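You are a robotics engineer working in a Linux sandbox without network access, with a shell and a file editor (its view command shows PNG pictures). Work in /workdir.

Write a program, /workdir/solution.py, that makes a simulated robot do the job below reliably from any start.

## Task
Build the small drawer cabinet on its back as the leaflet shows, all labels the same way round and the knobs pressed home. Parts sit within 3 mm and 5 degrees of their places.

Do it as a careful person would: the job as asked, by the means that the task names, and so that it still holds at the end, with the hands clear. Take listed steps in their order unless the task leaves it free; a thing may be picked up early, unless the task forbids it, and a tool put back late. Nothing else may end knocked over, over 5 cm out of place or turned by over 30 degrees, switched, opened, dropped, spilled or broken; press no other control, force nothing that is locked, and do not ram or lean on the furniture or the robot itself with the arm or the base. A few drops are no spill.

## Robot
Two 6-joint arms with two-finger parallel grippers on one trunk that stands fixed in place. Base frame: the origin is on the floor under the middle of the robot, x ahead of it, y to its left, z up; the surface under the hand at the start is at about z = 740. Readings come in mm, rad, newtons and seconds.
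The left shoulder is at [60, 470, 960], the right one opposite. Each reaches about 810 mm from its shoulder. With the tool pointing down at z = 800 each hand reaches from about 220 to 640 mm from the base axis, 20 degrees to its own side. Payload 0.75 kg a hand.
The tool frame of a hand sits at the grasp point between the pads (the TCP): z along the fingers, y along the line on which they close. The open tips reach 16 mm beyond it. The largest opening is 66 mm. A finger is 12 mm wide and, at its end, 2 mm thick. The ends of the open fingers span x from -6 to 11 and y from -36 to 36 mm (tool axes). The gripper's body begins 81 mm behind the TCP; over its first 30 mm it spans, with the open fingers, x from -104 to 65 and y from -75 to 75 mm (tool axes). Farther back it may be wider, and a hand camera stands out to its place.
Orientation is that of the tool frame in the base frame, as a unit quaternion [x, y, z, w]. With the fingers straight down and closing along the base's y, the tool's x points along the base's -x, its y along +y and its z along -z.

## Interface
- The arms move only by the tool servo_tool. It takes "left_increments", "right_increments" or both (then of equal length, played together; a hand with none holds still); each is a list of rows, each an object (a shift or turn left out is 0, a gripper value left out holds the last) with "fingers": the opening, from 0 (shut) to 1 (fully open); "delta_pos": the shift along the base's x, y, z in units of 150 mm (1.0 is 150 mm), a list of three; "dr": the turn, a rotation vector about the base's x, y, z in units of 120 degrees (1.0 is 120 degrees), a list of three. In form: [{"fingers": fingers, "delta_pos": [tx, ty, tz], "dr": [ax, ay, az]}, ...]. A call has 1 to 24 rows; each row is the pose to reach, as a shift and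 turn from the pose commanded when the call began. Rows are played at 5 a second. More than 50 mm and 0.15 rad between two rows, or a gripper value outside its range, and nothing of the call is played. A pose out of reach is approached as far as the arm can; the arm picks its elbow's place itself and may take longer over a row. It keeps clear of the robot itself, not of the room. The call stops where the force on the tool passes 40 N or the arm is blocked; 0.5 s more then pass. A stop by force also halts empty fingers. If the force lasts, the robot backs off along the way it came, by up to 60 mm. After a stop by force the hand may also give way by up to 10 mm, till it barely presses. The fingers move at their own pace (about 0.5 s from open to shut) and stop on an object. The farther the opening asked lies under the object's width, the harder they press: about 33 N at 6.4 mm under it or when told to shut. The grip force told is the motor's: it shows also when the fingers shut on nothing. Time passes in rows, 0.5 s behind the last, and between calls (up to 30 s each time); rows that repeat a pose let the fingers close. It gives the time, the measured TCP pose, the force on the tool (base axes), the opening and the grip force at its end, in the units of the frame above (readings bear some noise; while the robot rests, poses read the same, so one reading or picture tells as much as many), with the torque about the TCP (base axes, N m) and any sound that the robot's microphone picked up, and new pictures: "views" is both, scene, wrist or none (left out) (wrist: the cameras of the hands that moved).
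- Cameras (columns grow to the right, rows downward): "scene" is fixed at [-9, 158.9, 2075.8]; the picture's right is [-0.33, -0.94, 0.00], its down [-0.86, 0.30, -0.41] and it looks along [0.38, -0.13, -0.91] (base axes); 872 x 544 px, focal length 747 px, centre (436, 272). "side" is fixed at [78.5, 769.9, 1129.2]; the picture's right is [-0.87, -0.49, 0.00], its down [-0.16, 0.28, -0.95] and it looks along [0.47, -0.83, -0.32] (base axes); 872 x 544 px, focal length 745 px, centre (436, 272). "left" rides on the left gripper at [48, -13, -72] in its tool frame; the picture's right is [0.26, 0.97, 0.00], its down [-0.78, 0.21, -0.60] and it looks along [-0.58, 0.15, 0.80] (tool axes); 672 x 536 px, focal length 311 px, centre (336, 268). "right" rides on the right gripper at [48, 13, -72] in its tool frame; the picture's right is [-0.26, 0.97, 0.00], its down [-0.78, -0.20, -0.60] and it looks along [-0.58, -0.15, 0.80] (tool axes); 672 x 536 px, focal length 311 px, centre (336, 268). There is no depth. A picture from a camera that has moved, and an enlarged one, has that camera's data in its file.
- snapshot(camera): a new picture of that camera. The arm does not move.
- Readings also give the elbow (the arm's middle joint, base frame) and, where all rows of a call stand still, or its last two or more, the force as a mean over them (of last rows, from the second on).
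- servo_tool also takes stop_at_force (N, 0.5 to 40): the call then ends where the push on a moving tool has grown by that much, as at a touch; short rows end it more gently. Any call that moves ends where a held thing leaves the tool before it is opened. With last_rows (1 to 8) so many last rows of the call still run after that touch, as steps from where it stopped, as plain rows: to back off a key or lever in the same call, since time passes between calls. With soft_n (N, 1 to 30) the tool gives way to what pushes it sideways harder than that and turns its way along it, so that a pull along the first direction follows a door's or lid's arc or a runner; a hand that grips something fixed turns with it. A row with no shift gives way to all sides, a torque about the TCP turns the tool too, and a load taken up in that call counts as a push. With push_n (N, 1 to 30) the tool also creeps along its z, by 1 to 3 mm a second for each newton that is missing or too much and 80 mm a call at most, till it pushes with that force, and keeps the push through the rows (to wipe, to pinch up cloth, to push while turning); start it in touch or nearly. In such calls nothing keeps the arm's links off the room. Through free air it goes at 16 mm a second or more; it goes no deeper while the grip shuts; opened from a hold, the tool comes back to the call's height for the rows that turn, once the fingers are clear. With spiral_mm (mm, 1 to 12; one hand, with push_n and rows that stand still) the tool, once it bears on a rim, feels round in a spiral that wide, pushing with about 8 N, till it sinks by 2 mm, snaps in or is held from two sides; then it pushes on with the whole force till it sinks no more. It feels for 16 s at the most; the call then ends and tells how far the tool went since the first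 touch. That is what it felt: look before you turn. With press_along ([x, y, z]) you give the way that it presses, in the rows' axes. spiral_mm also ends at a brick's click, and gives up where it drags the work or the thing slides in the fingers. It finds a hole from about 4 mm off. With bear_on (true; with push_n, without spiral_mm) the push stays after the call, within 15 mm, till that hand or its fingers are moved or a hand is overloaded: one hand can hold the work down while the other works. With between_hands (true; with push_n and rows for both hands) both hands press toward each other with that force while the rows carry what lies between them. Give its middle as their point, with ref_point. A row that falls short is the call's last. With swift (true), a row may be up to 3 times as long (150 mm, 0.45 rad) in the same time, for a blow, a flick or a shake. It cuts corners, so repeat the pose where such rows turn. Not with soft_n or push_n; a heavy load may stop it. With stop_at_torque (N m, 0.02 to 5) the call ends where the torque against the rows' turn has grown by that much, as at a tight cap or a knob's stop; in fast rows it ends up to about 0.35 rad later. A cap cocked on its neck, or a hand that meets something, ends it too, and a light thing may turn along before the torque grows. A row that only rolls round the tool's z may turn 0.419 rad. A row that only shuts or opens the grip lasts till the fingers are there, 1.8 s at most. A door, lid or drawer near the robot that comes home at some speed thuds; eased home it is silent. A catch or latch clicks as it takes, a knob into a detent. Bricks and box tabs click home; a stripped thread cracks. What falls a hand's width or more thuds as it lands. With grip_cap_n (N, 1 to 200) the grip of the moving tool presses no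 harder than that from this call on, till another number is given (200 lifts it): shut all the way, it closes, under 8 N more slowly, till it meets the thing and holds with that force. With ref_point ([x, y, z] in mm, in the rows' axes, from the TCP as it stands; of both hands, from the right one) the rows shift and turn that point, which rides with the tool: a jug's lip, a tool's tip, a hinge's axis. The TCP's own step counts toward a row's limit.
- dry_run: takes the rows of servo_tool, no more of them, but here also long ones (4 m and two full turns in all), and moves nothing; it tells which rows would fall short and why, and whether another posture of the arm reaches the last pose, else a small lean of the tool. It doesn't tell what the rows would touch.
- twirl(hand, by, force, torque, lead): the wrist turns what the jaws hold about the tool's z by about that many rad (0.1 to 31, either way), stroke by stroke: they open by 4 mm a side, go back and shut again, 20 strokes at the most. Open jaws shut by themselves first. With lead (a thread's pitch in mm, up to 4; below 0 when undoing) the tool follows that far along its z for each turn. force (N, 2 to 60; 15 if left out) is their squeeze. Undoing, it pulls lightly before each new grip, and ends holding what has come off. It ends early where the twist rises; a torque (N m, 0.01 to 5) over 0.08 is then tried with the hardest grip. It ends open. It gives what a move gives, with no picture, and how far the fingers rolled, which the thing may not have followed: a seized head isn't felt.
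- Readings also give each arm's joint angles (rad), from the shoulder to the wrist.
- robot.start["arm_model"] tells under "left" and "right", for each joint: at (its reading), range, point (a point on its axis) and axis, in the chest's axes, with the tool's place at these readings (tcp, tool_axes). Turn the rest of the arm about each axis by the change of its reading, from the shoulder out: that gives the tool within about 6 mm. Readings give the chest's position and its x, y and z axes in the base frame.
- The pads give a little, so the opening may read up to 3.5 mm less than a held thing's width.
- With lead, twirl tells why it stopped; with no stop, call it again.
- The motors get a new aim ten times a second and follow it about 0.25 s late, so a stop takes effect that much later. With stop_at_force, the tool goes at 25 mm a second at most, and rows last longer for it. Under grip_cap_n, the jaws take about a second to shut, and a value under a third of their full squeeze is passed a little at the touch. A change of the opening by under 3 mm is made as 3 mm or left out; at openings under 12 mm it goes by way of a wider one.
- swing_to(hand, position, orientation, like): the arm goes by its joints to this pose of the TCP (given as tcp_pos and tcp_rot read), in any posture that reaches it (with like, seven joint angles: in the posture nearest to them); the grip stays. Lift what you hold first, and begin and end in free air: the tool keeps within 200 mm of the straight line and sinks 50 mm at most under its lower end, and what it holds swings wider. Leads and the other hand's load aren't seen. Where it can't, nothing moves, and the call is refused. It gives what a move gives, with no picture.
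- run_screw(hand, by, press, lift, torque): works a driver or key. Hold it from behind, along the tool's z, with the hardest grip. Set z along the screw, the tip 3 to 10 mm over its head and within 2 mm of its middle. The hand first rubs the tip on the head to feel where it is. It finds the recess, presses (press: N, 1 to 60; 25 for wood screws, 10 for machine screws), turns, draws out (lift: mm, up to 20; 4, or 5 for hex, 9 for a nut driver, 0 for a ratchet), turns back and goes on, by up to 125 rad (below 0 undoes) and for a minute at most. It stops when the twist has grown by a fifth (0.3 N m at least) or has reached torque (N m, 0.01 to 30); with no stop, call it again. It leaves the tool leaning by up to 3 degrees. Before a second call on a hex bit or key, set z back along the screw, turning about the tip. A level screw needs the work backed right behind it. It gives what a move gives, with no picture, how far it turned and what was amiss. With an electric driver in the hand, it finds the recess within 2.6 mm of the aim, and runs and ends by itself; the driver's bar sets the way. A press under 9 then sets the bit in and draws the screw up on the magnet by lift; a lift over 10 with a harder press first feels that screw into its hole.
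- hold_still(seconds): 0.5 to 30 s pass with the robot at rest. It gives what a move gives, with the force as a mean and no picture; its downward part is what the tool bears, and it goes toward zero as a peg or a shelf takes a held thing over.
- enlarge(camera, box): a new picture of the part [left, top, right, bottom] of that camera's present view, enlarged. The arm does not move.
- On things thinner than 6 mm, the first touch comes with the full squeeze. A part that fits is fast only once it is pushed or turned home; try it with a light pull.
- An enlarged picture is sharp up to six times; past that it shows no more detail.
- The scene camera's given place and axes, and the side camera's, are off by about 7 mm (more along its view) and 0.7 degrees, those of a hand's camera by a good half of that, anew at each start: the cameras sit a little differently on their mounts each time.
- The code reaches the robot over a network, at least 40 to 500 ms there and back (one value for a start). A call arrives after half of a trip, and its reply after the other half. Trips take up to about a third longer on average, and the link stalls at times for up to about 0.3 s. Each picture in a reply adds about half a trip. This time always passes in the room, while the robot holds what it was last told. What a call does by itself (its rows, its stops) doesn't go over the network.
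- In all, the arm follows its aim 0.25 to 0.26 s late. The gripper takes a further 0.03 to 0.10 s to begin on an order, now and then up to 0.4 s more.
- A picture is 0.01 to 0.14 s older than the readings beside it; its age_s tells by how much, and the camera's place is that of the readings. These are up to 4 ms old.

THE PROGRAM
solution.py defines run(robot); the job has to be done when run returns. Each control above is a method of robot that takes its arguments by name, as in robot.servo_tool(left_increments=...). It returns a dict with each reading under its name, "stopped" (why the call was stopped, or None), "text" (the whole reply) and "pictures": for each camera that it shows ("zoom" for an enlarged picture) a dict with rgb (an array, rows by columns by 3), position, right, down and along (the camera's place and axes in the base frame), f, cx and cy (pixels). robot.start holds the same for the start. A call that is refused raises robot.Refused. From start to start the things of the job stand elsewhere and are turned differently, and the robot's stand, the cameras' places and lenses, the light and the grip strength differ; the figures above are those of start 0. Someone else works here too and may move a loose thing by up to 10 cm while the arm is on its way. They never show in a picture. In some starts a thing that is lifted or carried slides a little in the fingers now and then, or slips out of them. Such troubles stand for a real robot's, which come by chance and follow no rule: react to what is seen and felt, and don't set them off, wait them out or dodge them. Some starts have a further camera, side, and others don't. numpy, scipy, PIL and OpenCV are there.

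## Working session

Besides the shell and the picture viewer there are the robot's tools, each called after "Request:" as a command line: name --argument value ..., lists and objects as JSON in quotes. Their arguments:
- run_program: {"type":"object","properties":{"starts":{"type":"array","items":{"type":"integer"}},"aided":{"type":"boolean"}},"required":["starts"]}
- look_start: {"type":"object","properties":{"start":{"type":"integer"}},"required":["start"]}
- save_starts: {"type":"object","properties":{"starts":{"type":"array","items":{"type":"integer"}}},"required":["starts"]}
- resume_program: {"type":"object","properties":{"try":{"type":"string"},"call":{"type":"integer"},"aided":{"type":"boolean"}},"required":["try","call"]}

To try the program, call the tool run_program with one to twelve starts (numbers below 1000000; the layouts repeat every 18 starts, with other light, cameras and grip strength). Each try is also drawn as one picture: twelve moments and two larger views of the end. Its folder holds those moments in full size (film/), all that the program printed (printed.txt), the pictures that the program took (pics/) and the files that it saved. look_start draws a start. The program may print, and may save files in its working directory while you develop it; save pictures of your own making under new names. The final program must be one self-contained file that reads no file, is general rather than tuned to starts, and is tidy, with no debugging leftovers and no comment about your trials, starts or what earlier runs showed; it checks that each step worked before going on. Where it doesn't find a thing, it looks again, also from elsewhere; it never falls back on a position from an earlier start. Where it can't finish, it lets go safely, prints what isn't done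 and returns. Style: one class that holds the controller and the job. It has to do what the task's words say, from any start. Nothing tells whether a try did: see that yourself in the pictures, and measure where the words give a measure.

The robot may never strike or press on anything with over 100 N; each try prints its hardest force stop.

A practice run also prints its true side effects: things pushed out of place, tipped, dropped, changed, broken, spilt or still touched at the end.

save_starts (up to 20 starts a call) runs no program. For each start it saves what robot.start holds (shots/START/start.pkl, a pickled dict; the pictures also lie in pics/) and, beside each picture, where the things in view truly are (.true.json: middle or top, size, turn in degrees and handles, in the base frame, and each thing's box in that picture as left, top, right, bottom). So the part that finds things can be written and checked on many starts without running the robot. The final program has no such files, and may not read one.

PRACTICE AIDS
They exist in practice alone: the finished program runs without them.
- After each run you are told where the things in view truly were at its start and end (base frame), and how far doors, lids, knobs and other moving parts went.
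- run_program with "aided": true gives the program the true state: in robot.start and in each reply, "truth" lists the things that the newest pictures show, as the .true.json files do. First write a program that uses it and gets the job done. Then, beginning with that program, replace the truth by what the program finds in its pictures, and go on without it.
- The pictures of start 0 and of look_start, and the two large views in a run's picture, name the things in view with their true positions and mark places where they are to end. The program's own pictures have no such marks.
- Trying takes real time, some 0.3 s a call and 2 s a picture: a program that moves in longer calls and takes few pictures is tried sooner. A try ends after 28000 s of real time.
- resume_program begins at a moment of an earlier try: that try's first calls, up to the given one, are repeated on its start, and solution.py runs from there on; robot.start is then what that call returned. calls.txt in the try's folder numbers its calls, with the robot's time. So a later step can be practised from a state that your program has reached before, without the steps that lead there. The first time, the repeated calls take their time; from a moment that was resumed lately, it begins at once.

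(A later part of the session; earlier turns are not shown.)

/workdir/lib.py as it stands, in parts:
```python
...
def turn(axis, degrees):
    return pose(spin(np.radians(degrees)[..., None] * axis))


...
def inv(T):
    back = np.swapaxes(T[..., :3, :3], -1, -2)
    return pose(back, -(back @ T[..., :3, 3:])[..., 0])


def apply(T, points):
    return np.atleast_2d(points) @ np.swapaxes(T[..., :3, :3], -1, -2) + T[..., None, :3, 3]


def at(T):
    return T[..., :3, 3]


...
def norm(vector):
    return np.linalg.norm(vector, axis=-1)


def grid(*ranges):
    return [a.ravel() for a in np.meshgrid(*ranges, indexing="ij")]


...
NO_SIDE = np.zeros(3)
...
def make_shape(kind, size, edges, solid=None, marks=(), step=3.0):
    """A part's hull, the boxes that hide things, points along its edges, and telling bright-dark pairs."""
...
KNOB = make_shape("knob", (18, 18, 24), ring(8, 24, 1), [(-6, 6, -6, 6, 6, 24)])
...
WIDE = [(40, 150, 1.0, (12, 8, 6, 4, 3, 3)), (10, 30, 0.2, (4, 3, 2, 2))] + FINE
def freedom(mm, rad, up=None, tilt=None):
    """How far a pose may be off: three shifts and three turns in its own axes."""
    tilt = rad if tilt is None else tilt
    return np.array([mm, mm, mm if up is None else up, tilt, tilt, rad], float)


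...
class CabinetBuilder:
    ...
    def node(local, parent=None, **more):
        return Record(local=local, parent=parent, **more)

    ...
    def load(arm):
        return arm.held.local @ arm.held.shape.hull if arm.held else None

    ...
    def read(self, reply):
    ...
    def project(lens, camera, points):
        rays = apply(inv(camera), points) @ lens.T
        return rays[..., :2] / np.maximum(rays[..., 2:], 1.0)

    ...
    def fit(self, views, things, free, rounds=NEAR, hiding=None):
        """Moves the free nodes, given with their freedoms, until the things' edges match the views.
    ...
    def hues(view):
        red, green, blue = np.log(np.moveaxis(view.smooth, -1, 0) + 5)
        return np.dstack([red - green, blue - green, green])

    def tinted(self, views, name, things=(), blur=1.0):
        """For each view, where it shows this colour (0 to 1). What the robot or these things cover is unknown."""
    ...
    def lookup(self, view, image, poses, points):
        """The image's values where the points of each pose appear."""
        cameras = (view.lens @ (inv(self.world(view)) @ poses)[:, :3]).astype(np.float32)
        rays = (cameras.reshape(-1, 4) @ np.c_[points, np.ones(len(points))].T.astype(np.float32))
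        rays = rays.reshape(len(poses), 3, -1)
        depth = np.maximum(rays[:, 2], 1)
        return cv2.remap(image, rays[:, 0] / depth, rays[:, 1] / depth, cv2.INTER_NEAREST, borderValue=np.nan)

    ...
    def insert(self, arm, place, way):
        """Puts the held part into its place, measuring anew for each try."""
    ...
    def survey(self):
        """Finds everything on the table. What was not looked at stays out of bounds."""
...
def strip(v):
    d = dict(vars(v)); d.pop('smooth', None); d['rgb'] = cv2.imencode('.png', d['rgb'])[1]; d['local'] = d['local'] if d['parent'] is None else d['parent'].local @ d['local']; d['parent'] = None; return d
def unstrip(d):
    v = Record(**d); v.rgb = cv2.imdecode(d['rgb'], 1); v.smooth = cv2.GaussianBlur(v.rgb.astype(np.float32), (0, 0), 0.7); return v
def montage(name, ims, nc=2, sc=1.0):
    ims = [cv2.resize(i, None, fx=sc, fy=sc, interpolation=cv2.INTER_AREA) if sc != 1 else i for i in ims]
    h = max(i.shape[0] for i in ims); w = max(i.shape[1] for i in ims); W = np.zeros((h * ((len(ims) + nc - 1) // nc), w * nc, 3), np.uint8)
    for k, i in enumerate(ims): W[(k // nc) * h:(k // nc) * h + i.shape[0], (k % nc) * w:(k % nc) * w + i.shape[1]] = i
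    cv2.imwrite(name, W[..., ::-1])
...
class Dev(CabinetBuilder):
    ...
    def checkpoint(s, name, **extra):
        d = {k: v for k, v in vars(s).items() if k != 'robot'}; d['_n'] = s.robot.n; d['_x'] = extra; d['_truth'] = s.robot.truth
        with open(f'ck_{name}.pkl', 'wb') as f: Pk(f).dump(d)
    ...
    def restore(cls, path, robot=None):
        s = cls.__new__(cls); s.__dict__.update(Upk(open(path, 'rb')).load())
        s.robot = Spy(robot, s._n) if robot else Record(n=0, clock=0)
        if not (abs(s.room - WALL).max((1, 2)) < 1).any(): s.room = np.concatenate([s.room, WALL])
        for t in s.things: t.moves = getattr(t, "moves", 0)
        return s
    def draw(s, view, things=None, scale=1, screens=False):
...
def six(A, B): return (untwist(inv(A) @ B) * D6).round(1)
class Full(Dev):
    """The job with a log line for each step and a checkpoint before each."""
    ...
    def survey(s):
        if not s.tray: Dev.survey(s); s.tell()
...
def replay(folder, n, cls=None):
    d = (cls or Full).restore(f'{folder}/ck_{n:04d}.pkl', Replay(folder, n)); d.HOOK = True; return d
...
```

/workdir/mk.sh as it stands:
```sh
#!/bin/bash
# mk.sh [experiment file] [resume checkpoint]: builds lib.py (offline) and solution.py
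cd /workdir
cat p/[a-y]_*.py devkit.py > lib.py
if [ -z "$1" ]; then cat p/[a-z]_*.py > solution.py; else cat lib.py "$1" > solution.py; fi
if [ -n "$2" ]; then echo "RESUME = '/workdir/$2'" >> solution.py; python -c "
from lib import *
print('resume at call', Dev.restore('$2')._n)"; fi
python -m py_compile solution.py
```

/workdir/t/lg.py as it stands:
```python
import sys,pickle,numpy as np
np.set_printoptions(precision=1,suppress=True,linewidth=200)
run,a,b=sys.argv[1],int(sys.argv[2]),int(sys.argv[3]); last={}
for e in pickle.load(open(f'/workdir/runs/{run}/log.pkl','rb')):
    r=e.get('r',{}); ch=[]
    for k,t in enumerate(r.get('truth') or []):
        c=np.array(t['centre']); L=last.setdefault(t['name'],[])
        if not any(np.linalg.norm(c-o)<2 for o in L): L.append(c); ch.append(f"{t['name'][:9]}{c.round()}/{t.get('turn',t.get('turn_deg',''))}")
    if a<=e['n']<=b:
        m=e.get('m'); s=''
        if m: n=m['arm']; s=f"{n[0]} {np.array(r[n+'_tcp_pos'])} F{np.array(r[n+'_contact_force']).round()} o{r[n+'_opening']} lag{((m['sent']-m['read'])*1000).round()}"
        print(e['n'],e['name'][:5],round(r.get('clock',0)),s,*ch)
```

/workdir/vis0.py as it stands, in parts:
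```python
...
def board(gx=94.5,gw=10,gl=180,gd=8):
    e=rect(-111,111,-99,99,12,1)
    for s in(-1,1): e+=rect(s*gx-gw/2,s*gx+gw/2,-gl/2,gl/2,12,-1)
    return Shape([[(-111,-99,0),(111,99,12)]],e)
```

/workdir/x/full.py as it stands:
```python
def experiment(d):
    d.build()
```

```bash
cd /workdir && cat > t/k4.py <<'E'
import sys; sys.path.insert(0,'/workdir')
from lib import *
def knob_outline(eye, rims):
    ways, edges = apply(turn(Z, np.arange(0, 361, 8)), X)[:, 0], []
    for k, (radius, z, rounding) in enumerate(rims):
        ring = (radius - rounding) * ways + z * Z
        normals = np.cross(ring - eye, np.cross(Z, ways)) * np.sign(eye[2] - z)
        points = ring + rounding * normals / norm(normals)[:, None]
        shown = np.all([norm((eye + (points - eye) * (eye[2] - h) / (eye[2] - points[:, 2:]))[:, :2]) > r + 0.7 for r, h, _ in rims[k + 1:]] + [np.ones(len(ways),bool)], 0)
        edges += [(a, b, NO_SIDE) for a, b, ok in zip(points, points[1:], shown) if ok]
    return make_shape("knob", KNOB.size, edges, [(-1,1,-1,1,18,19)])
d=Dev.restore('runs/040_start14/ck_0564.pkl'); d.things=[]
V=pickle.load(open('t/kviews.pkl','rb'))
def trial(rims,draw=False):
    ims=[]; ms=[]
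    for n,v,T in V:
        if n in (594,611,628,681,700,771,791): continue
        v=unstrip(v); k=d.node(T,shape=knob_outline(apply(inv(T),at(v.local))[0],rims))
        d.fit([v],[k],[(k,freedom(1.5,0.03,0.7))],WIDE)
        ms.append(k.match)
        if draw:
            print(n,round(k.match,2),k.shown,six(T,k.local))
            im=d.draw(v,[k]); c=d.project(v.lens,v.local,apply(T,12*Z))[0]; h=int(50*v.zoom)
            ims.append(cv2.resize(cv2.getRectSubPix(im,(2*h,2*h),tuple(map(float,c))),(380,380),interpolation=cv2.INTER_CUBIC))
    if draw: montage('v/k4.png',ims,4)
    return np.mean(ms)
for R,z,rho in [(9,19.3,4.5),(9,19,5),(9,19.5,3.5),(9,20,4),(9,18.5,5.5),(8.7,19.5,4.5)]:
    print(R,z,rho,round(trial([(3.7,0.5,0.5),(6.2,6.6,0.6),(R,z,rho)]),2))
trial([(3.7,0.5,0.5),(6.2,6.6,0.6),(9,19.3,4.5)],True)
E
python t/k4.py
```

```text
9 19.3 4.5 0.44
9 19 5 0.45
9 19.5 3.5 0.42
9 20 4 0.45
9 18.5 5.5 0.58
8.7 19.5 4.5 0.37
576 0.41 34 [-0.4 -0.4 -0.   0.4 -0.2 -0. ]
665 0.52 52 [ 0.8  1.7 -0.4 -4.1  0.5 -0. ]
717 0.37 51 [ 0.6  1.2 -0.2 -2.9 -0.8 -0.1]
755 0.5 34 [ 0.1  0.5  0.3  0.5  0.5 -0. ]
807 0.47 34 [ 0.3  0.8  0.3  0.5  0.6 -0. ]
847 0.48 50 [ 0.2  0.5 -0.1 -3.4  0.1  0. ]
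881 0.3 61 [ 2.2 -1.4 -0.  -0.9  0.1 -0. ]
```

View /workdir/v/k4.png

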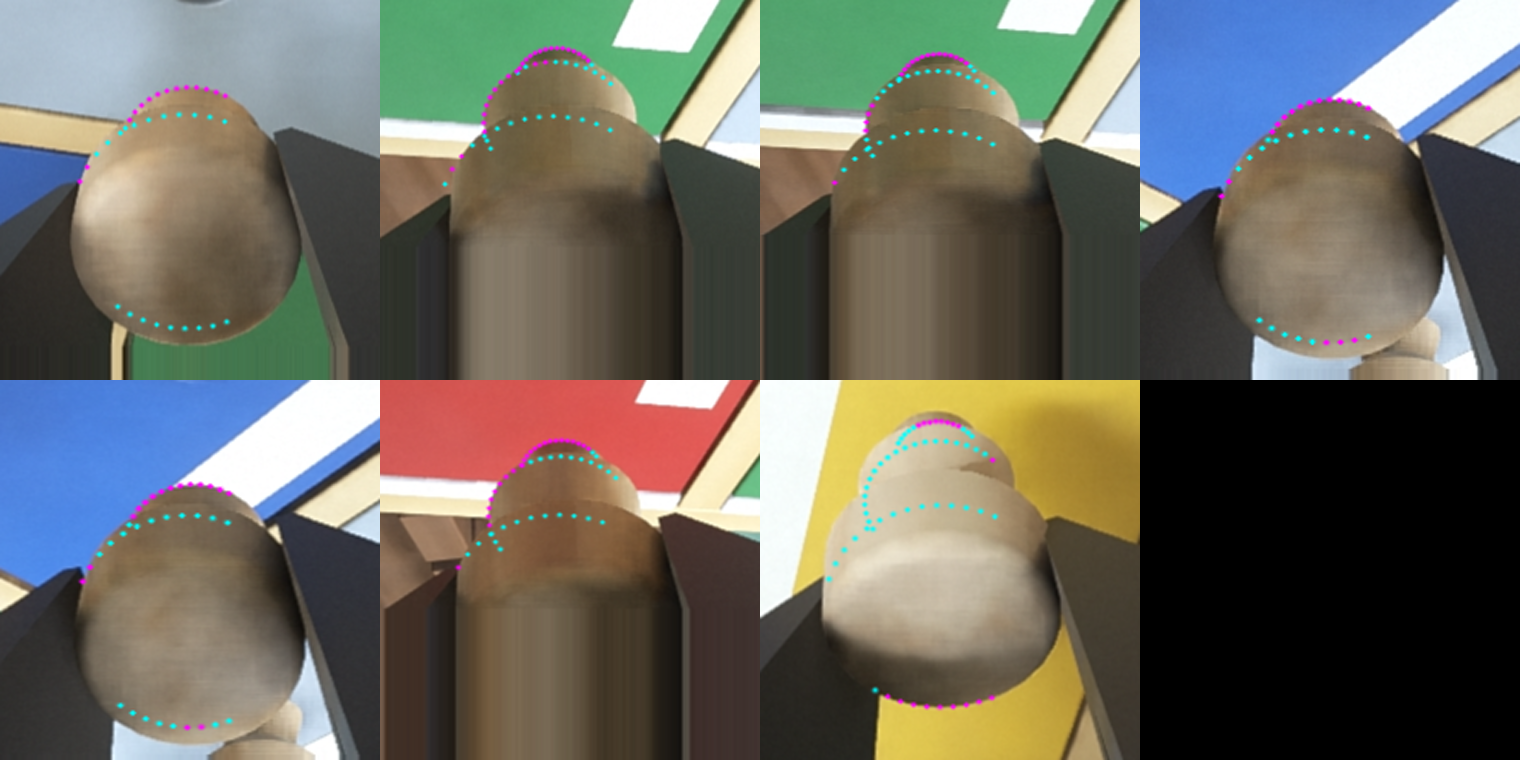

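```bash
cd /workdir && python - <<'E'
s=open('t/k4.py').read()
s=s[:s.index('for R,z,rho in')]+'''
best=np.array([3.7,0.3,6.2,6.3,15.3,22.3,1.2]); mk=lambda p:[(p[0],p[1],0.3),(p[2],p[3],0.3),(9,p[4],0.4),(9,p[5],p[6])]
sc=trial(mk(best)); rng=np.random.default_rng(1)
for k in range(70):
    p=best+rng.normal(size=7)*(0.1,0.1,0.15,0.2,0.4,0.4,0.3)*(rng.random(7)<0.5); v=trial(mk(p))
    if v>sc: best,sc=p,v
print(best,sc); trial(mk(best),True)
'''
open('t/k4.py','w').write(s)
E
time python t/k4.py
```

```text
[ 3.55  0.38  6.59  6.29 15.24 22.24  0.06] 0.7453989807349195
576 0.81 37 [-0.2 -0.1  0.1 -0.1  0.2 -0. ]
665 0.69 54 [ 1.1  1.8 -0.3 -0.2  0.1  0. ]
717 0.75 53 [ 0.7  1.1 -0.3 -1.4  0.5 -0. ]
755 0.63 41 [0.5 1.  0.2 0.7 0.1 0. ]
807 0.76 42 [ 0.5  1.2  0.5  0.4  0.8 -0. ]
847 0.73 48 [ 0.4  0.6 -0.2 -0.2  0.3 -0. ]
881 0.87 67 [ 3.2 -2.1  0.1 -0.4  0.1  0. ]
real	0m14.845s
user	0m13.721s
sys	0m1.059s
```

View /workdir/v/k4.png

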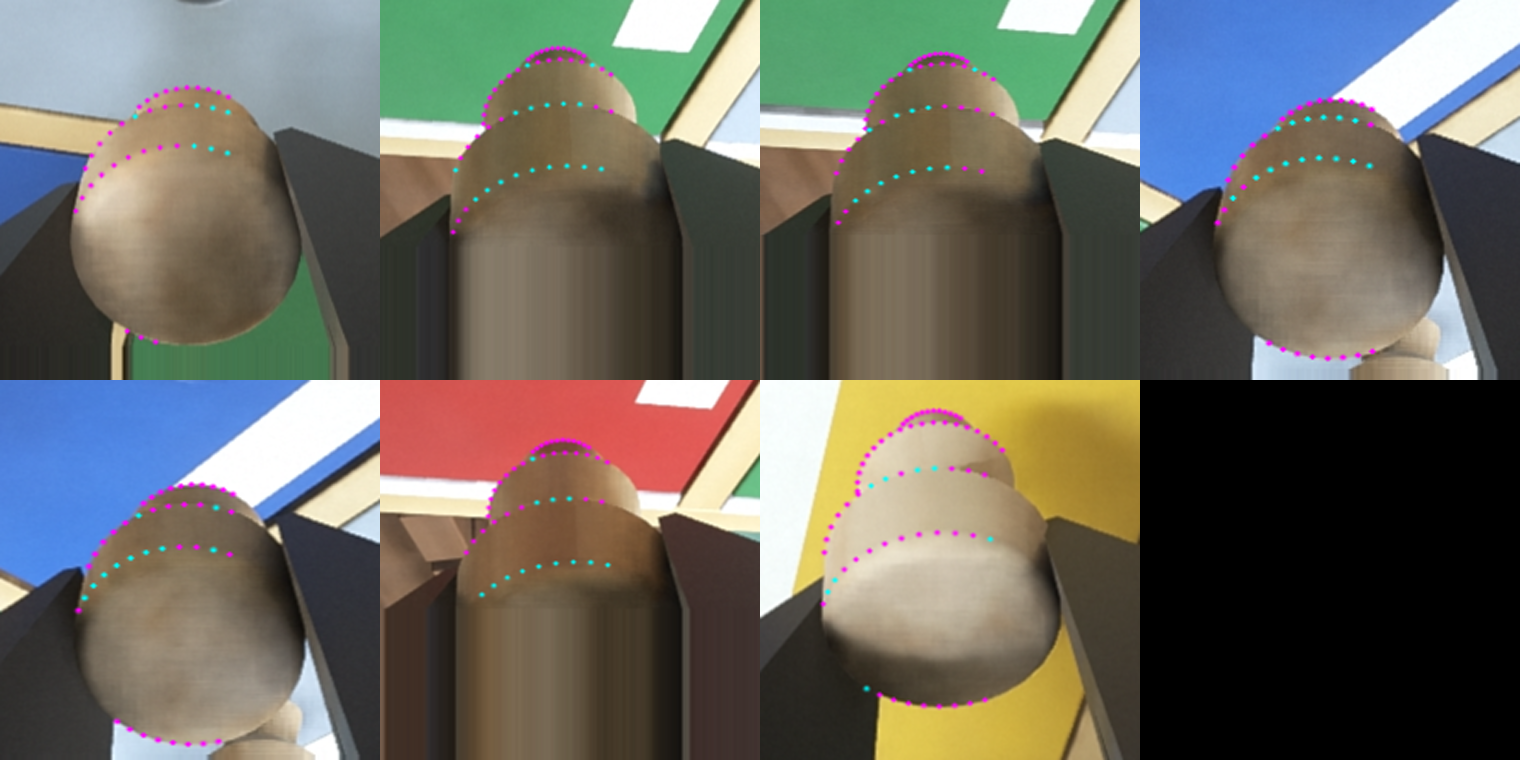

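```bash
cd /workdir && tail -22 runs/040_start10/log.txt | cut -c1-200; n=$(grep STOPPED runs/040_start10/log.txt | head -1 | tr -d '[' | cut -d']' -f1); python t/lg.py 040_start10 $((n-8)) $((n+22)) | cut -c1-220
```

```text
[302 t=781] CK 5 done
[302 t=781] take slotted panel left merit 2.0 lean 20 [524. 183. 747.] for [ 0. 27. 12.]
[305 t=791]   refit slotted panel True 0.91 [ 0.2 -0.6  0.5 -0.1 -0.  -0. ]
[309 t=798]   taken: open 5.0 moved [ 0.4  0.1  0.5 -0.  -0.   0.1]
[321 t=822]   watch: board [ 5.1  0.2  0.  -0.2  0.  -0.1] held [ 2.9 -1.  -0.5 -0.4 -0.5 -0.2] 0.7 722
[332 t=857]   latch_in False [-5.5 11.3 13.3  0.9 -1.   0.4]
[344 t=877]   watch: board [-5.5 -3.1  0.   0.1 -0.   0.9] held [ 2.6  1.2  2.6  0.4 -3.6  0.3] 0.86 738
[354 t=913]   latch_in True [ 1.1  0.2  0.7  0.3 -0.2  0. ]
[358 t=919]   misplaced 4.9 0.87 206 [-0.1  0.7  4.1  0.   0.4 -0. ]
[364 t=926]   misplaced 0.4 0.85 893 [ 0.4 -0.  -0.  -0.1 -0.1  0. ]
[364 t=926] CK 6 done
[364 t=926] take upright left merit 1.8 lean 15 [525. 254. 747.] for [ 0. 27. 12.]
[366 t=930]   refit upright True 0.88 [-0.7 -0.6  0.3  0.3  0.1  0.2]
[370 t=937]   taken: open 4.8 moved [ 0.2 -0.2  0.4  0.4  0.1  0.1]
[380 t=953]   watch: board [ 0.2  0.2  0.3 -0.1  0.1  0.2] held [ 1.  -0.4 -0.5  0.4 -0.1  0.2] 0.89 670
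[393 t=984]   lead_in True [ 0.6 -0.7  0.1  0.3 -0.3 -0.4]
[397 t=990]   misplaced 1.1 0.88 112 [-0.3 -0.3  0.9  0.1  0.2 -0.1]
[397 t=990] CK 7 done
[397 t=990] take blue drawer right merit 1.8 lean 5 [ 598. -283.  752.] for [47.  0. 12.]
[400 t=998]   refit blue drawer False 0.38 [0. 0. 0. 0. 0. 0.]
[400 t=998]   taken: open 65.8 moved [0. 0. 0. 0. 0. 0.]
[400 t=998] RECOVER
85 servo 234 r [ 506.9  -93.  1004.8] F[-8. -6. -2.] o66.0 lag[  3. -11.  -9.   7. -12. -10.]
86 snaps 0 
87 servo 237 r [ 629.  -286.9 1005.7] F[-9. -2. -2.] o66.0 lag[ -0.  -6. -13.   9.  -4.  -2.]
88 snaps 0 
89 servo 271 
90 servo 275 
91 servo 279 r [ 489.5 -131.7  818.7] F[-1. -0.  1.] o66.0 lag[ 2. -6. -5. -1.  4. -3.]
92 snaps 0 
93 servo 281  yellow dr[ 523. -172.  775.]/
94 swing 282  yellow dr[ 522. -173.  773.]/
95 servo 284 r [414.6 -31.4 972.6] F[ 6. 11.  0.] o66.0 lag[ -0. -36.   2.  -6.  -3.   1.]
96 snaps 0 
97 servo 287 r [ 316.3 -109.3 1015.5] F[5. 7. 1.] o66.0 lag[  3. -29.   2.   1.   1.   3.]
98 snaps 0 
99 servo 289 r [ 324.9 -280.6 1013.4] F[4. 4. 2.] o66.0 lag[ -1. -19.   1.  -9.  -2.  -2.]
100 snaps 0 
101 servo 291 r [ 451.4 -355.3 1003. ] F[-6. -2. -1.] o66.0 lag[  2.  -2. -18.  -8.  -2.  -2.]
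102 snaps 0 
103 servo 293 r [ 469.9 -221.8 1004.3] F[-7. -6. -2.] o66.0 lag[ -2.  -3. -21.  -1.   7.  -3.]
104 snaps 0 
105 servo 295 r [ 608.3 -310.9 1013.7] F[-11.  -4.  -4.] o66.0 lag[  3.  -3. -22.   4.   4.  -6.]
106 snaps 0 
107 servo 298 r [498.4 -95.4 931.4] F[ -8. -12.  -1.] o66.0 lag[ -1. -14.  -3. -10.  -5.   7.]
108 snaps 0 
109 servo 314 r [429.6 -50.2 951.5] F[ 8. 14. -1.] o66.0 lag[ -0. -42.   2.  -9.   6.  -5.]
110 snaps 0 
111 servo 318 r [ 407.5 -149.7  914.5] F[ 5.  7. -2.] o66.0 lag[ -3. -32.   3.  -8.  -8.   9.]
112 snaps 0 
113 servo 334 r [ 431.2 -135.7  818.2] F[-6. -6.  1.] o66.0 lag[  0.  -6. -15.   3.  -0.  -1.]
114 snaps 0 
115 servo 336 r [ 429.7 -132.7  776.2] F[0. 1. 2.] o17.0 lag[ 1. -4. -4.  3. -0. -1.]
```

```bash
cd /workdir && tail -16 runs/040_start12/log.txt | cut -c1-200; n=$(grep STOPPED runs/040_start12/log.txt | head -1 | tr -d '[' | cut -d']' -f1); python t/lg.py 040_start12 $((n-16)) $((n+8)) | cut -c1-220
```

```text
[401 t=932]   watch: board [ 0.9 -0.  -0.1  0.1 -0.  -0.4] held [ 0.4  0.9 -0.5  0.6 -0.1  0. ] 0.96 200
[411 t=960]   lead_in True [ 0.1 -0.7 12.8 -0.3  0.  -0.3]
[415 t=966]   misplaced 4.1 0.96 138 [ 2.2 -0.4  3.3  0.1 -0.6 -0.1]
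[421 t=971]   misplaced 1.0 0.93 508 [-0.6 -0.8 -0.1 -0.1 -0.1 -0. ]
[421 t=971] CK 10 done
[421 t=971] take wide drawer right merit 4.8 lean 1 [ 537. -436.  751.] for -
[423 t=980]   refit wide drawer True 1.0 [-0.4 -0.3  0.8 -0.   0.3 -0.3]
[427 t=987]   taken: open 46.6 moved [-0.6  0.   0.3  0.   0.4 -0.6]
[429 t=989] set down [ 481. -300.  752.] [0. 0. 1.]
[434 t=1002] CK 10 done
[434 t=1002] take wide drawer right merit 1.9 lean 0 [ 481. -300.  752.] for [  0. -54.  12.]
[437 t=1009]   refit wide drawer True 1.0 [-0.3  0.9  0.   0.  -0.2 -0.1]
[440 t=1015]   taken: open 46.6 moved [-0.4  1.1 -0.2 -0.1 -0.2 -0.1]
[445 t=1028]   watch: board [-0.6 -0.3  0.2  0.1  0.   0.1] held [-0.3 -0.7 -0.6 -0.4  0.1 -0. ] 1.0 144
[447] STOPPED stopped in row 6 (right hand): the held thing left the tool; the commanded pose is now the measured one
[447 t=1032] RECOVER
431 servo 996 r [ 488.9 -293.3  861.8] F[0. 0. 2.] o46.6 lag[ -5. -10.   8.   2. -10.  -2.] wide draw[ 489. -301.  808.]/
432 servo 998 r [ 488.1 -295.2  850.6] F[0. 1. 1.] o46.6 lag[ -2.  -9.   5.  -0. -10.   4.] wide draw[ 488. -303.  797.]/
433 servo 1000 r [ 488.  -296.1  849.8] F[2. 0. 3.] o62.6 lag[-2. -9.  3.  5. -8. -7.]
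434 servo 1002 r [ 486.3 -298.5  887.7] F[ 0.  0. -6.] o62.6 lag[ -2. -31. -23.   0.   9.   2.]
435 servo 1006 
436 servo 1009 r [ 489.2 -302.6  906.9] F[ 4.  2. -2.] o65.7 lag[  0. -30.  -9.   1.  -3.   0.]
437 snaps 0 
438 servo 1011 r [ 488.  -303.5  878.8] F[1. 1. 3.] o61.7 lag[ 1. -4. -1.  2. -3.  3.]
439 servo 1014 r [ 486.8 -302.5  848.5] F[2. 1. 3.] o61.7 lag[ 4. -1. -5. -1.  2.  8.]
440 servo 1015 r [ 486.8 -302.5  848.3] F[ 1. -0.  7.] o46.6 lag[ 4. -2. -6. -1.  2.  6.] wide draw[ 486. -303.  796.]/
441 servo 1018 r [ 486.7 -301.5  906.1] F[ 1.  0. -6.] o46.6 lag[  2. -37. -10.   1.   1.   3.] wide draw[ 486. -301.  854.]/
442 servo 1022  wide draw[ 408. -135.  948.]/
443 servo 1026 r [291.1   2.2 973.9] F[1. 1. 2.] o46.6 lag[ -3. -16.  20.  -5. -21.   2.] wide draw[307. -10. 923.]/
444 servo 1028 r [291.8  -0.2 952.3] F[1. 3. 1.] o46.6 lag[ -2. -17.   2.  -4.  -6.  -1.] wide draw[308. -12. 901.]/
445 snaps 0 
446 servo 1031 r [289.9   1.  957.7] F[ 3.  7. -3.] o46.6 lag[  0. -42.  -7.  -4.  -6.  -0.] wide draw[306. -11. 907.]/
447 servo 1032  housed si[ 350. -122.  792.]/ wide draw[317. -12. 835.]/
448 swing 1033 
449 servo 1034 r [291.5   2.9 957.4] F[2. 7. 0.] o60.8 lag[ -2. -28.  -1.   3.  -5.  -3.]
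450 servo 1036 r [281.8   1.  997. ] F[-0.  0. -4.] o60.8 lag[  3. -35. -16.  -1.   3.   3.]
451 servo 1040 r [ 308.6 -398.3 1012.2] F[5. 2. 2.] o65.9 lag[-15. -16.   5.   6.  -3. -11.]
```

```bash
cd /workdir && grep -H "STOPPED" runs/0[3-4]*/log.txt runs/0[2-3]*/printed.txt | cut -c1-170; for r in runs/039* runs/040*; do echo $r takes $(grep -c "take " $r/log.txt) $(tail -1 $r/log.txt | cut -c1-100); done; grep -h "watch" runs/039_start17/log.txt runs/040_start12/log.txt | cut -c1-150
```

```text
runs/040_start10/log.txt:[93] STOPPED stopped in row 7 (right hand): the force on the tool passed its limit at 40 N (the readings are from after the stop); the commanded 
runs/040_start12/log.txt:[447] STOPPED stopped in row 6 (right hand): the held thing left the tool; the commanded pose is now the measured one
runs/040_start14/log.txt:[601] STOPPED stopped in row 3 (right hand): the force on the tool passed its limit at 40 N (the readings are from after the stop); the commanded
runs/041_start14/log.txt:[592] STOPPED stopped in row 2 (right hand): it sank and bears again, or is held from two sides; the commanded pose is now the measured one
runs/041_start14/log.txt:[650] STOPPED stopped in row 2 (right hand): it sank and bears again, or is held from two sides; the commanded pose is now the measured one
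runs/041_start14/log.txt:[656] STOPPED stopped in row 2 (right hand): it sank and bears again, or is held from two sides; the commanded pose is now the measured one
runs/041_start14/log.txt:[711] STOPPED stopped in row 2 (right hand): it sank and bears again, or is held from two sides; the commanded pose is now the measured one
runs/024_start3/printed.txt:[154] STOPPED stopped in row 17 (right hand): the arm was blocked (upper arm on something outside); the commanded pose is now the measured one
runs/039_start0 takes 0 [68 t=197] FAILED
runs/039_start1 takes 7 [294 t=706] FAILED
runs/039_start10 takes 1 [79 t=211] RECOVER
runs/039_start12 takes 0 [71 t=179] CK board
runs/039_start13 takes 3 [180 t=489] watch: board [-6.9 -0. -0. -0. 0. 1. ] held [ 6.4 2.3 -13.4 -0.9 -4.7 -0.3
runs/039_start14 takes 0 [49 t=146] CK cal
runs/039_start15 takes 0 [70 t=200] FAILED
runs/039_start17 takes 5 [206 t=510] FAILED
runs/039_start2 takes 0 [72 t=187] FAILED
runs/039_start4 takes 0 [70 t=190] FAILED
runs/039_start6 takes 0 [67 t=168] CK board
runs/039_start8 takes 0 [93 t=242] FAILED
runs/040_start0 takes 0 [73 t=247] FAILED
runs/040_start10 takes 11 [400 t=998] RECOVER
runs/040_start12 takes 14 [447 t=1032] RECOVER
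runs/040_start14 takes 17 [627 t=1515] RECOVER
runs/040_start8 takes 0 [74 t=222] FAILED
[100 t=256]   watch: board [ 0.4  0.2  0.1  0.  -0.  -0.1] held [-7.6  0.1 -3.6  0.7  4.9 -0.4] 0.86 818
[131 t=328]   watch: board [ 1.5 -3.3 -0.1 -0.  -0.  -0.2] held [ 1.7  0.5  0.3 -0.1 -0.4  0.1] 0.91 1765
[161 t=393]   watch: board [-0.3  0.2 -0.2 -0.1 -0.   0. ] held [ 1.6 -0.6 -0.   0.1  0.1  0. ] 0.85 822
[192 t=466]   watch: board [-0.1 -0.1  0.7  0.  -0.   0. ] held [ 1.5 -0.3  0.1  0.   0.2 -0. ] 0.96 798
[123 t=329]   watch: board [ 1.2 -0.1  0.   0.  -0.  -0. ] held [-0.9  1.7  0.3  0.8 -0.2  0. ] 0.86 702
[154 t=392]   watch: board [ 1.4 -3.2 -0.7 -0.   0.  -0. ] held [ 1.4 -2.   0.7 -0.5 -0.5 -0.2] 0.91 1535
[188 t=464]   watch: board [ 0.4 -1.1  0.2 -0.1 -0.   0.5] held [-0.8 -0.1  0.2  0.2  0.3  0.1] 0.85 764
[219 t=534]   watch: board [-0.  -0.9  0.8 -0.1  0.1  0.2] held [-1.  -1.1  0.6  0.4  0.3  0.1] 0.9 876
[256 t=612]   watch: board [-0.   0.2 -0.6  0.   0.  -0.2] held [-1.3  1.4 -2.2  0.2 -1.  -0.3] 0.86 619
[291 t=692]   watch: board [ 2.6  0.4  0.2 -0.1  0.  -0. ] held [-0.9  0.1 -0.5 -0.3  0.2  0.1] 0.84 965
[320 t=761]   watch: board [1.9 0.7 0.2 0.  0.  0.3] held [ 2.  -1.7  0.8  0.2 -0.4 -0.5] 0.74 673
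[350 t=826]   watch: board [-4.5 -0.4  0.   0.1 -0.1 -0.1] held [ 0.3  0.5  0.1  0.3 -0.4 -0.1] 0.96 201
[373 t=877]   watch: board [-0.4 -1.4 -0.3  0.   0.1 -0.3] held [ 1.3 -0.5  0.3 -0.3 -0.2 -0.1] 0.97 119
[401 t=932]   watch: board [ 0.9 -0.  -0.1  0.1 -0.  -0.4] held [ 0.4  0.9 -0.5  0.6 -0.1  0. ] 0.96 200
[445 t=1028]   watch: board [-0.6 -0.3  0.2  0.1  0.   0.1] held [-0.3 -0.7 -0.6 -0.4  0.1 -0. ] 1.0 144
```

```bash
cd /workdir && head -24 runs/040_start10/log.txt | cut -c1-200; cat runs/040_start10/printed.txt | tail; python t/lg.py 040_start10 68 94 | cut -c1-200; python t/lg.py 040_start10 397 402 | cut -c1-200; ls runs/040_start10/film
```

```text
[49 t=129] calibrated 16 [True, True] [507. -37. 740.] 89.0
[49 t=129] CK cal
[88 t=237] loose: blu(598,-283,1.0) red(594,-368,1.0) gre(472,-362,1.0) wid(528,-450,1.0) kno(374,-457,1.0) kno(377,-406,1.0) kno(380,-357,1.0) kno(382,-307,1.0) kno(385,-257,1.0)
[88 t=237] CK board
[88 t=237] take board right merit 2.1 lean 0 [507. -37. 740.] for -
[92 t=279]   refit board True 0.69 [-0.2 -0.5 -0.3  0.   0.   0. ]
[93] STOPPED stopped in row 7 (right hand): the force on the tool passed its limit at 40 N (the readings are from after the stop); the commanded pose is now the measured one
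[93 t=281]   taken: open 17.5 moved [-0.2 -0.5 -0.3  0.   0.   0. ]
[93 t=281] RECOVER
[112 t=318] loose: blu(598,-283,1.0) red(594,-368,1.0) gre(472,-363,1.0) yel(501,-219,0.1) wid(528,-450,1.0) kno(373,-458,1.0) kno(375,-408,1.0) kno(379,-358,1.0) kno(381,-307,1.0) kno(384,-257,1.0)
[112 t=318] CK board
[112 t=318] take board right merit 1.2 lean 0 [507. -36. 740.] for -
[114 t=334]   refit board True 1.0 [-0.3  0.2 -0.3  0.   0.   0. ]
[117 t=339]   taken: open 10.5 moved [-0.5  1.9  0.1  0.4  0.1 -0.1]
[138 t=374] loose: blu(598,-283,1.0) red(594,-368,1.0) gre(472,-362,1.0) yel(441,-226,0.1) wid(528,-451,1.0) kno(374,-459,1.0) kno(376,-408,1.0) kno(379,-357,1.0) kno(381,-307,1.0) kno(384,-258,1.0)
[138 t=374] board False [380. -35. 740.] -101.0 site [382. -34. 740.] -100.0
[138 t=374] CK board
[138 t=374] take yellow drawer right merit 3.9 lean 22 [ 441. -226.  765.] for -
[140 t=398]   refit yellow drawer True 0.82 [-0.9 -0.1  0.5  0.   0.1 -0. ]
[143 t=404]   taken: open 3.0 moved [-0.5 -0.3 -0.1  0.3 -0.1 -0. ]
[145 t=406] set down [ 549. -165.  740.] [0. 0. 1.]
[151 t=422] board False [380. -35. 740.] -101.0 site [382. -34. 740.] -100.0
[151 t=422] CK board
[151 t=422] board True [380. -35. 740.] -101.0 site [382. -34. 740.] -100.0
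The yellow drawer is not to be found.
Setback: the right arm was stopped: stopped in row 7 (right hand): the force on the tool passed its limit at 40 N (the readings are from after the stop); the commanded pose is now the measured one.
Setback: the blue drawer is not where it was.
Stopped: the board is not to be found.
done 7 of 17; calls 403 cpu 132
68 snaps 0 
69 servo 169 r [ 417.7 -113.3  944.9] F[-3. -7.  0.] o66.0 lag[  0. -10.  -6. -13.  -1.  -3.]
70 snaps 0 
71 servo 194 
72 servo 199 
73 servo 204 r [ 728.5 -400.5  982.8] F[-15.   1.  -2.] o66.0 lag[  0.  -8. -17.   5.  -2.   5.]
74 snaps 0 
75 servo 205 r [ 711.6 -426.9  960.9] F[13. -2. -1.] o66.0 lag[  3. -42.   2.   5.  -6.   1.]
76 snaps 0 
77 servo 215 r [ 325.9 -477.1 1016.4] F[ 5. -0.  1.] o66.0 lag[ -0. -11.  -6.  -6.   9.  -0.]
78 snaps 0 
79 servo 218 r [ 589.  -476.8 1013.5] F[-4. -0. -1.] o66.0 lag[  3. -11. -10.  -2.  -4.   3.]
80 snaps 0 
81 servo 221 r [ 501.7 -201.2  951.8] F[-7. -3. -1.] o66.0 lag[  3.  -6. -18.   2.   3.  -0.]
82 snaps 0 
83 servo 231 r [ 317.1  -10.5 1019. ] F[ 3.  5. -2.] o66.0 lag[ -4. -34. -13.   0.  -6.  -5.]
84 snaps 0 
85 servo 234 r [ 506.9  -93.  1004.8] F[-8. -6. -2.] o66.0 lag[  3. -11.  -9.   7. -12. -10.]
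86 snaps 0 
87 servo 237 r [ 629.  -286.9 1005.7] F[-9. -2. -2.] o66.0 lag[ -0.  -6. -13.   9.  -4.  -2.]
88 snaps 0 
89 servo 271 
90 servo 275 
91 servo 279 r [ 489.5 -131.7  818.7] F[-1. -0.  1.] o66.0 lag[ 2. -6. -5. -1.  4. -3.]
92 snaps 0 
93 servo 281  yellow dr[ 523. -172.  775.]/
94 swing 282  yellow dr[ 522. -173.  773.]/
397 snaps 0 
398 servo 994 
399 servo 998 r [ 588.  -274.7  901.6] F[-4. -1.  3.] o65.8 lag[ -0.  -6. -10.  -3.   3.  -3.] blue draw[ 541. -281.  796.]/
400 snaps 0  blue draw[ 533. -282.  796.]/
401 servo 1003 l [ 297.3  407.6 1014.2] F[ 4. -2.  0.] o65.8 lag[  5. -14.   3.  -4.   2.   4.] blue draw[ 500. -286.  796.]/
402 servo 1006 
00_0s.png
01_25s.png
02_71s.png
03_108s.png
04_145s.png
05_205s.png
06_334s.png
07_419s.png
08_522s.png
09_646s.png
10_884s.png
11_1009s.png
```

```bash
cd /workdir && cat > t/r5.py <<'E'
import sys; sys.path.insert(0,'/workdir')
from lib import *
ims=[]
class D(Full):
    def find_drawer(s,shape,colour,views,area):
        t=Full.find_drawer(s,shape,colour,views,area)
        print(colour,len(views),t and (at(t.local).round(),t.local[:3,2],round(t.match,2),round(t.score),round(t.lead)))
        if colour=='yellow': s.yv=views; s.yt=t; pickle.dump(([strip(v)|{'arm':v.arm.name} for v in views]),open('t/yv.pkl','wb')); s.checkpoint('yel')
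        return t
d=replay('runs/040_start10',49,D)
d.survey()
tr=[t for t in d.robot.truth if 'yellow' in t['name']]; print(tr)
p=np.array([523,-172,775.])
for v in d.yv:
    c=d.project(v.lens,v.local,p[None])[0]
    if (c>0).all() and (c<(672,536)).all(): ims.append(cv2.getRectSubPix(d.draw(v,[d.yt] if d.yt else []),(300,300),tuple(map(float,c))))
montage('v/y.png',ims,5)
E
python t/r5.py; mv ck_yel.pkl t/
```

```text
blue 6 (array([ 598., -283.,  751.]), array([-0.,  0.,  1.]), np.float64(0.89), 667, 280)
red 6 (array([ 594., -368.,  752.]), array([-0.,  0.,  1.]), np.float64(0.89), 599, 270)
green 6 (array([ 472., -362.,  752.]), array([-0.,  0.,  1.]), np.float64(0.89), 536, 234)
yellow 6 (array([ 848., -314.,  788.]), array([-0.98,  0.14, -0.15]), np.float64(0.4), -239, 24)
yellow 8 (array([ 871., -270.,  795.]), array([-1.  , -0.  , -0.05]), np.float64(0.67), -286, 1)
yellow 11 (array([ 873., -258.,  804.]), array([-0.99,  0.  , -0.15]), np.float64(0.72), -316, 7)
yellow 14 (array([ 514., -238.,  763.]), array([ 0.44,  0.89, -0.12]), np.float64(0.48), -191, 139)
The yellow drawer is not to be found.
wide 14 (array([ 528., -450.,  752.]), array([0.  , 0.01, 1.  ]), np.float64(0.92), 1343, 211)
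[88 t=237] loose: blu(598,-283,1.0) red(594,-368,1.0) gre(472,-362,1.0) wid(528,-450,1.0) kno(374,-457,1.0) kno(377,-406,1.0) kno(380,-357,1.0) kno(382,-307,1.0) kno(385,-257,1.0)
[{'name': 'yellow drawer box', 'centre': [521.0, -176.0, 771.0], 'size': [87.0, 47.0, 88.0], 'yaw': 153.0, 'tilt': 83, 'foot_top_z': [740.0, 802.0]}]
```

View /workdir/v/y.png

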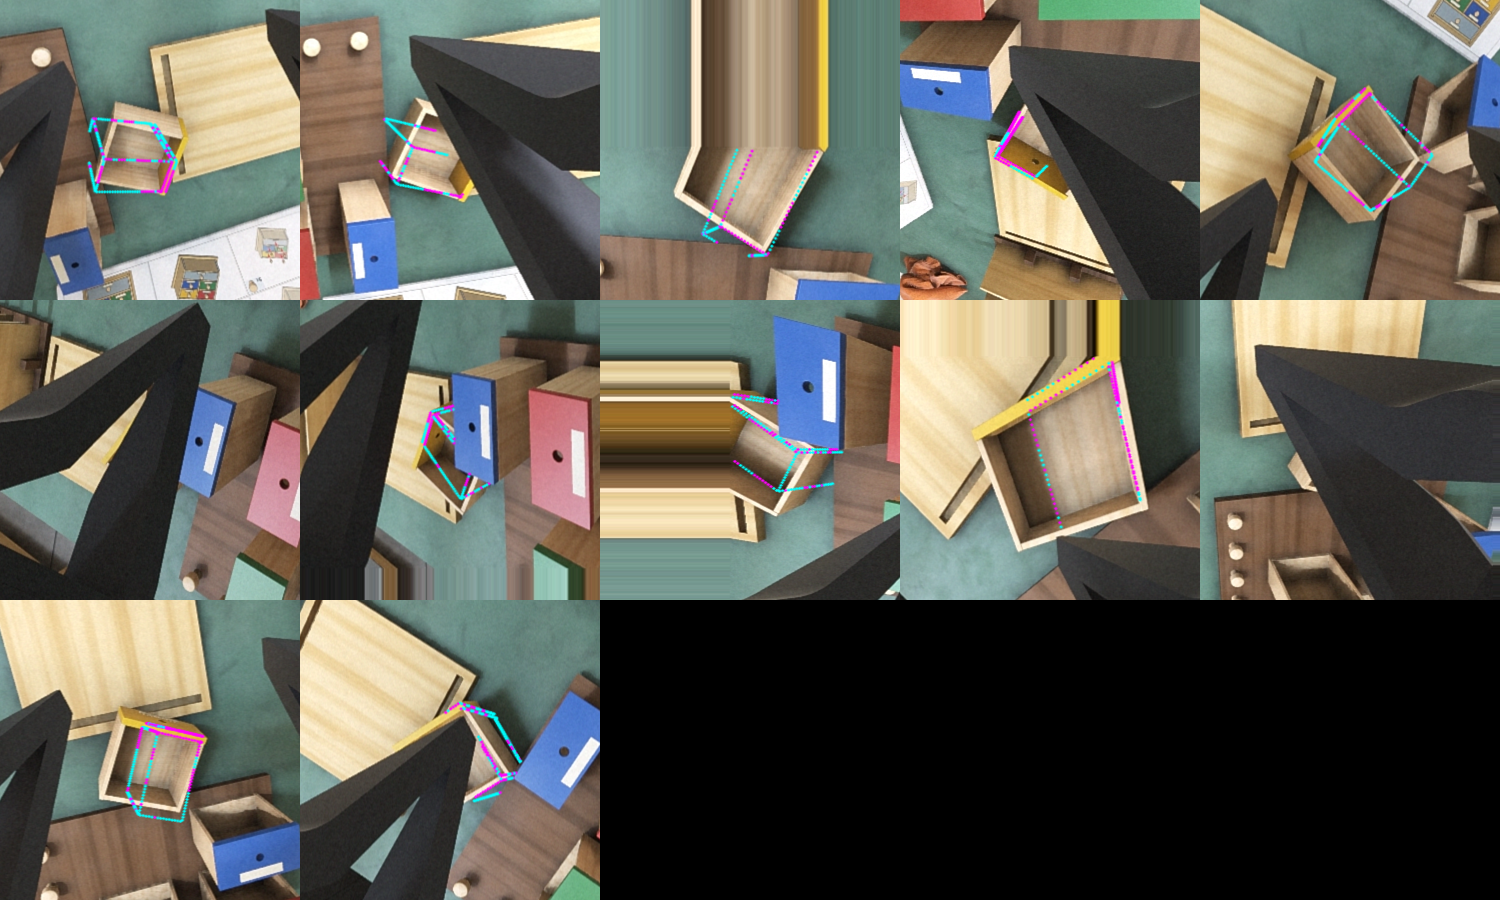

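```bash
cd /workdir && cat > t/r6.py <<'E'
import sys; sys.path.insert(0,'/workdir')
from lib import *
for f in sorted(glob.glob('runs/039*/')+glob.glob('runs/040*/')):
    cks=sorted(glob.glob(f+'ck_0*.pkl'))
    if not cks: continue
    d=Dev.restore(cks[0]); pts=apply(d.board.local,np.transpose(grid(range(-80,81,8),range(-80,81,8),12)))
    V=[v for v in d.album if v.arm.name=='right']; H=[]; T=[]
    for v,im in zip(V,d.tinted(V,'yellow')):
        val=d.lookup(v,im,np.eye(4)[None],pts)[0]; ok=np.isfinite(val); T.append(val[ok].mean())
        H.append(np.median((d.lookup(v,d.hues(v),np.eye(4)[None],pts)[0]-v.arm.table_hue)[ok],0))
    print(f,'yellow share',np.round(T,1),'wood',np.median(H,0),np.min(H,0)[1].round(2))
d=Dev.restore('t/ck_yel.pkl'); V=[unstrip(v) for v in pickle.load(open('t/yv.pkl','rb'))]
for v in V: v.arm=d.right
ims=[]; p=np.array([523,-172,775.])
for v,im in zip(V,d.tinted(V,'yellow')):
    c=d.project(v.lens,v.local,p[None])[0]
    if (c>0).all() and (c<(672,536)).all(): ims.append(cv2.getRectSubPix(np.dstack([np.nan_to_num(im,nan=0.3)*255]*3).astype(np.uint8),(300,300),tuple(map(float,c))))
montage('v/y.png',ims,6,0.6)
E
python t/r6.py
```

```text
runs/039_start0/ yellow share [0.  0.1 0.  0.  0.  0.  0.  0. ] wood [ 0.35 -0.17  0.46] -0.25
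runs/039_start1/ yellow share [0.  0.  0.  0.1 0.  0.  0.  0. ] wood [ 0.35 -0.19  0.44] -0.27
runs/039_start10/ yellow share [0.  0.1 0.1 0.  0.  0.  0.  0. ] wood [ 0.34 -0.17  0.53] -0.25
runs/039_start12/ yellow share [0.  0.  0.1 0.  0.  0.  0.  0. ] wood [ 0.34 -0.17  0.42] -0.23
runs/039_start13/ yellow share [0.  0.1 0.1 0.  0.  0.  0.  0. ] wood [ 0.31 -0.16  0.54] -0.27
runs/039_start14/ yellow share [0. 0. 0. 0. 0. 0. 0. 0.] wood [ 0.32 -0.15  0.43] -0.22
runs/039_start15/ yellow share [0.  0.  0.1 0.  0.  0.  0.  0. ] wood [ 0.32 -0.18  0.49] -0.23
runs/039_start17/ yellow share [0. 0. 0. 0. 0. 0. 0. 0.] wood [ 0.3  -0.13  0.44] -0.2
runs/039_start2/ yellow share [0.  0.  0.1 0.  0.  0.  0.  0.1] wood [ 0.29 -0.14  0.44] -0.26
runs/039_start4/ yellow share [0.  0.2 0.2 0.  0.  0.  0.  0. ] wood [ 0.34 -0.16  0.53] -0.27
runs/039_start6/ yellow share [0. 0. 0. 0. 0. 0. 0. 0.] wood [ 0.31 -0.14  0.45] -0.23
runs/039_start8/ yellow share [0.  0.1 0.1 0.  0.  0.  0.  0. ] wood [ 0.34 -0.16  0.5 ] -0.27
runs/040_start0/ yellow share [0.  0.1 0.  0.  0.  0.  0.  0. ] wood [ 0.35 -0.18  0.46] -0.25
runs/040_start10/ yellow share [0.  0.1 0.1 0.  0.  0.  0.  0. ] wood [ 0.34 -0.18  0.54] -0.24
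runs/040_start12/ yellow share [0.  0.  0.1 0.  0.  0.  0.  0. ] wood [ 0.34 -0.17  0.41] -0.23
runs/040_start14/ yellow share [0. 0. 0. 0. 0. 0. 0. 0.] wood [ 0.32 -0.15  0.44] -0.22
runs/040_start8/ yellow share [0.  0.1 0.1 0.  0.  0.  0.  0. ] wood [ 0.34 -0.16  0.47] -0.27
```

View /workdir/v/y.png

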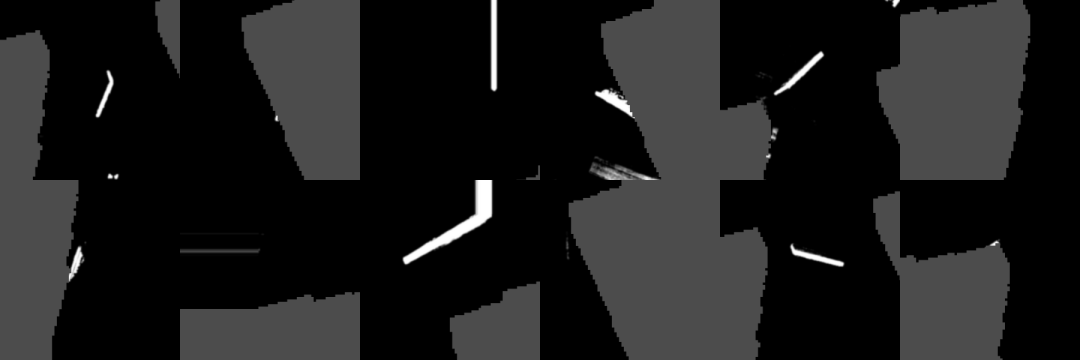

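```bash
cd /workdir && python - <<'E'
import pickle,glob,collections
c=collections.Counter()
for f in glob.glob('runs/04[02]*/log.pkl'):
    for e in pickle.load(open(f,'rb')):
        r=e.get('r',{})
        for l in r.get('text','').split('\n'):
            if 'hear' in l or 'sound' in l: c[l[:120],str(r.get('heard'))]+=1
print(c)
print([k for k in r]); print(r['text'][:600])
E
cat t/sim.py | head -70; cat t/simall.sh
```

```text
Counter({('heard: snap', 'snap'): 3})
['stopped', 'text', 'taken', 'truth']
taken
import sys; sys.path.insert(0,'/workdir')
from tr import *
class Sim(Dev):
    def play(s,arm,path,fingers=None,**k):
        arm.q=arm.aim=path[-1]; arm.sent=s.order(arm,arm.q); arm.tool.local=s.tool_at(arm,arm.q); arm.in_step=True
        if fingers is not None: arm.fingers=fingers
        arm.opening=arm.fingers if arm.fingers>0 else arm.grip.width
    def resync(s,arm): arm.in_step=True
    def shoot(s,*a): return Record(local=np.eye(4),parent=None)
    def refit(s,*a): return True
    def fit(s,*a,**k): pass
    def find_cabinet(s,*a): pass
    def fit_held(s,*a): pass
    def misplacement(s,v,t): t.local=t.home; return 0
    def locate_board(s): s.board.local=flat(*at(s.board.local)[:2],TABLE,heading(s.board.local[:3,0]))
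    def survey_loose(s): pass
    def press_home(s,*a): return True
    def push(s,arm,p,f,T): s.glide(arm,T)
    def loaded(s,arm,poses,*a): return poses
    def views_of(s,arm,points,count,**o):
        v,c=Dev.views_of(s,arm,points,count,**o)
        if len(v)<2: print(f'<{len(v)} views>',end=' ')
        return v,c
    def take(s,g):
        lean=np.degrees(np.arccos(np.clip(-(s.world(g.thing)@g.pose)[2,2],-1,1)))
        print(f"{g.thing.name[:6].strip()}{'' if hasattr(g,'place') else '*'}:{g.arm.name[0]}{g.merit:.1f}/{lean:.0f}",end=' '); Dev.take(s,g)
    def set_down(s,arm,T): print(f'->({T[0,3]:.0f},{T[1,3]:.0f})',end=' '); Dev.set_down(s,arm,T)
for n in (map(int,sys.argv[1:]) if len(sys.argv)>1 else STARTS):
    d=Sim.__new__(Sim); d.__dict__.update(Upk(open(f'/workdir/t/site{n}.pkl','rb')).load()); d.robot=Record(n=0,clock=0); t0=time.time()
    d.room=np.concatenate([d.room,WALL]); d.site=d.choose_site()
    for a in d.arms: a.grip=None
    for t in d.things: t.moves=0
    print(n,at(d.site)[:2].round(),round(heading(d.site[:3,0])),f'{time.time()-t0:.0f}s',end=' ')
    d.calibrate=d.survey=lambda:None
    d.build(); print(f'{time.time()-t0:.0f}s',flush=True)
import resource; print('MB',resource.getrusage(resource.RUSAGE_SELF).ru_maxrss//1024)
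cd /workdir; ./mk.sh x/full.py
timeout 550 python t/sim.py 0 1 2 4 6 8 > t/simA.txt 2>&1 & timeout 550 python t/sim.py 10 12 13 14 15 17 > t/simB.txt 2>&1; wait; cat t/simA.txt t/simB.txt | uniq | sed 's/side:.*uprigh[^ ]*/.../'
```

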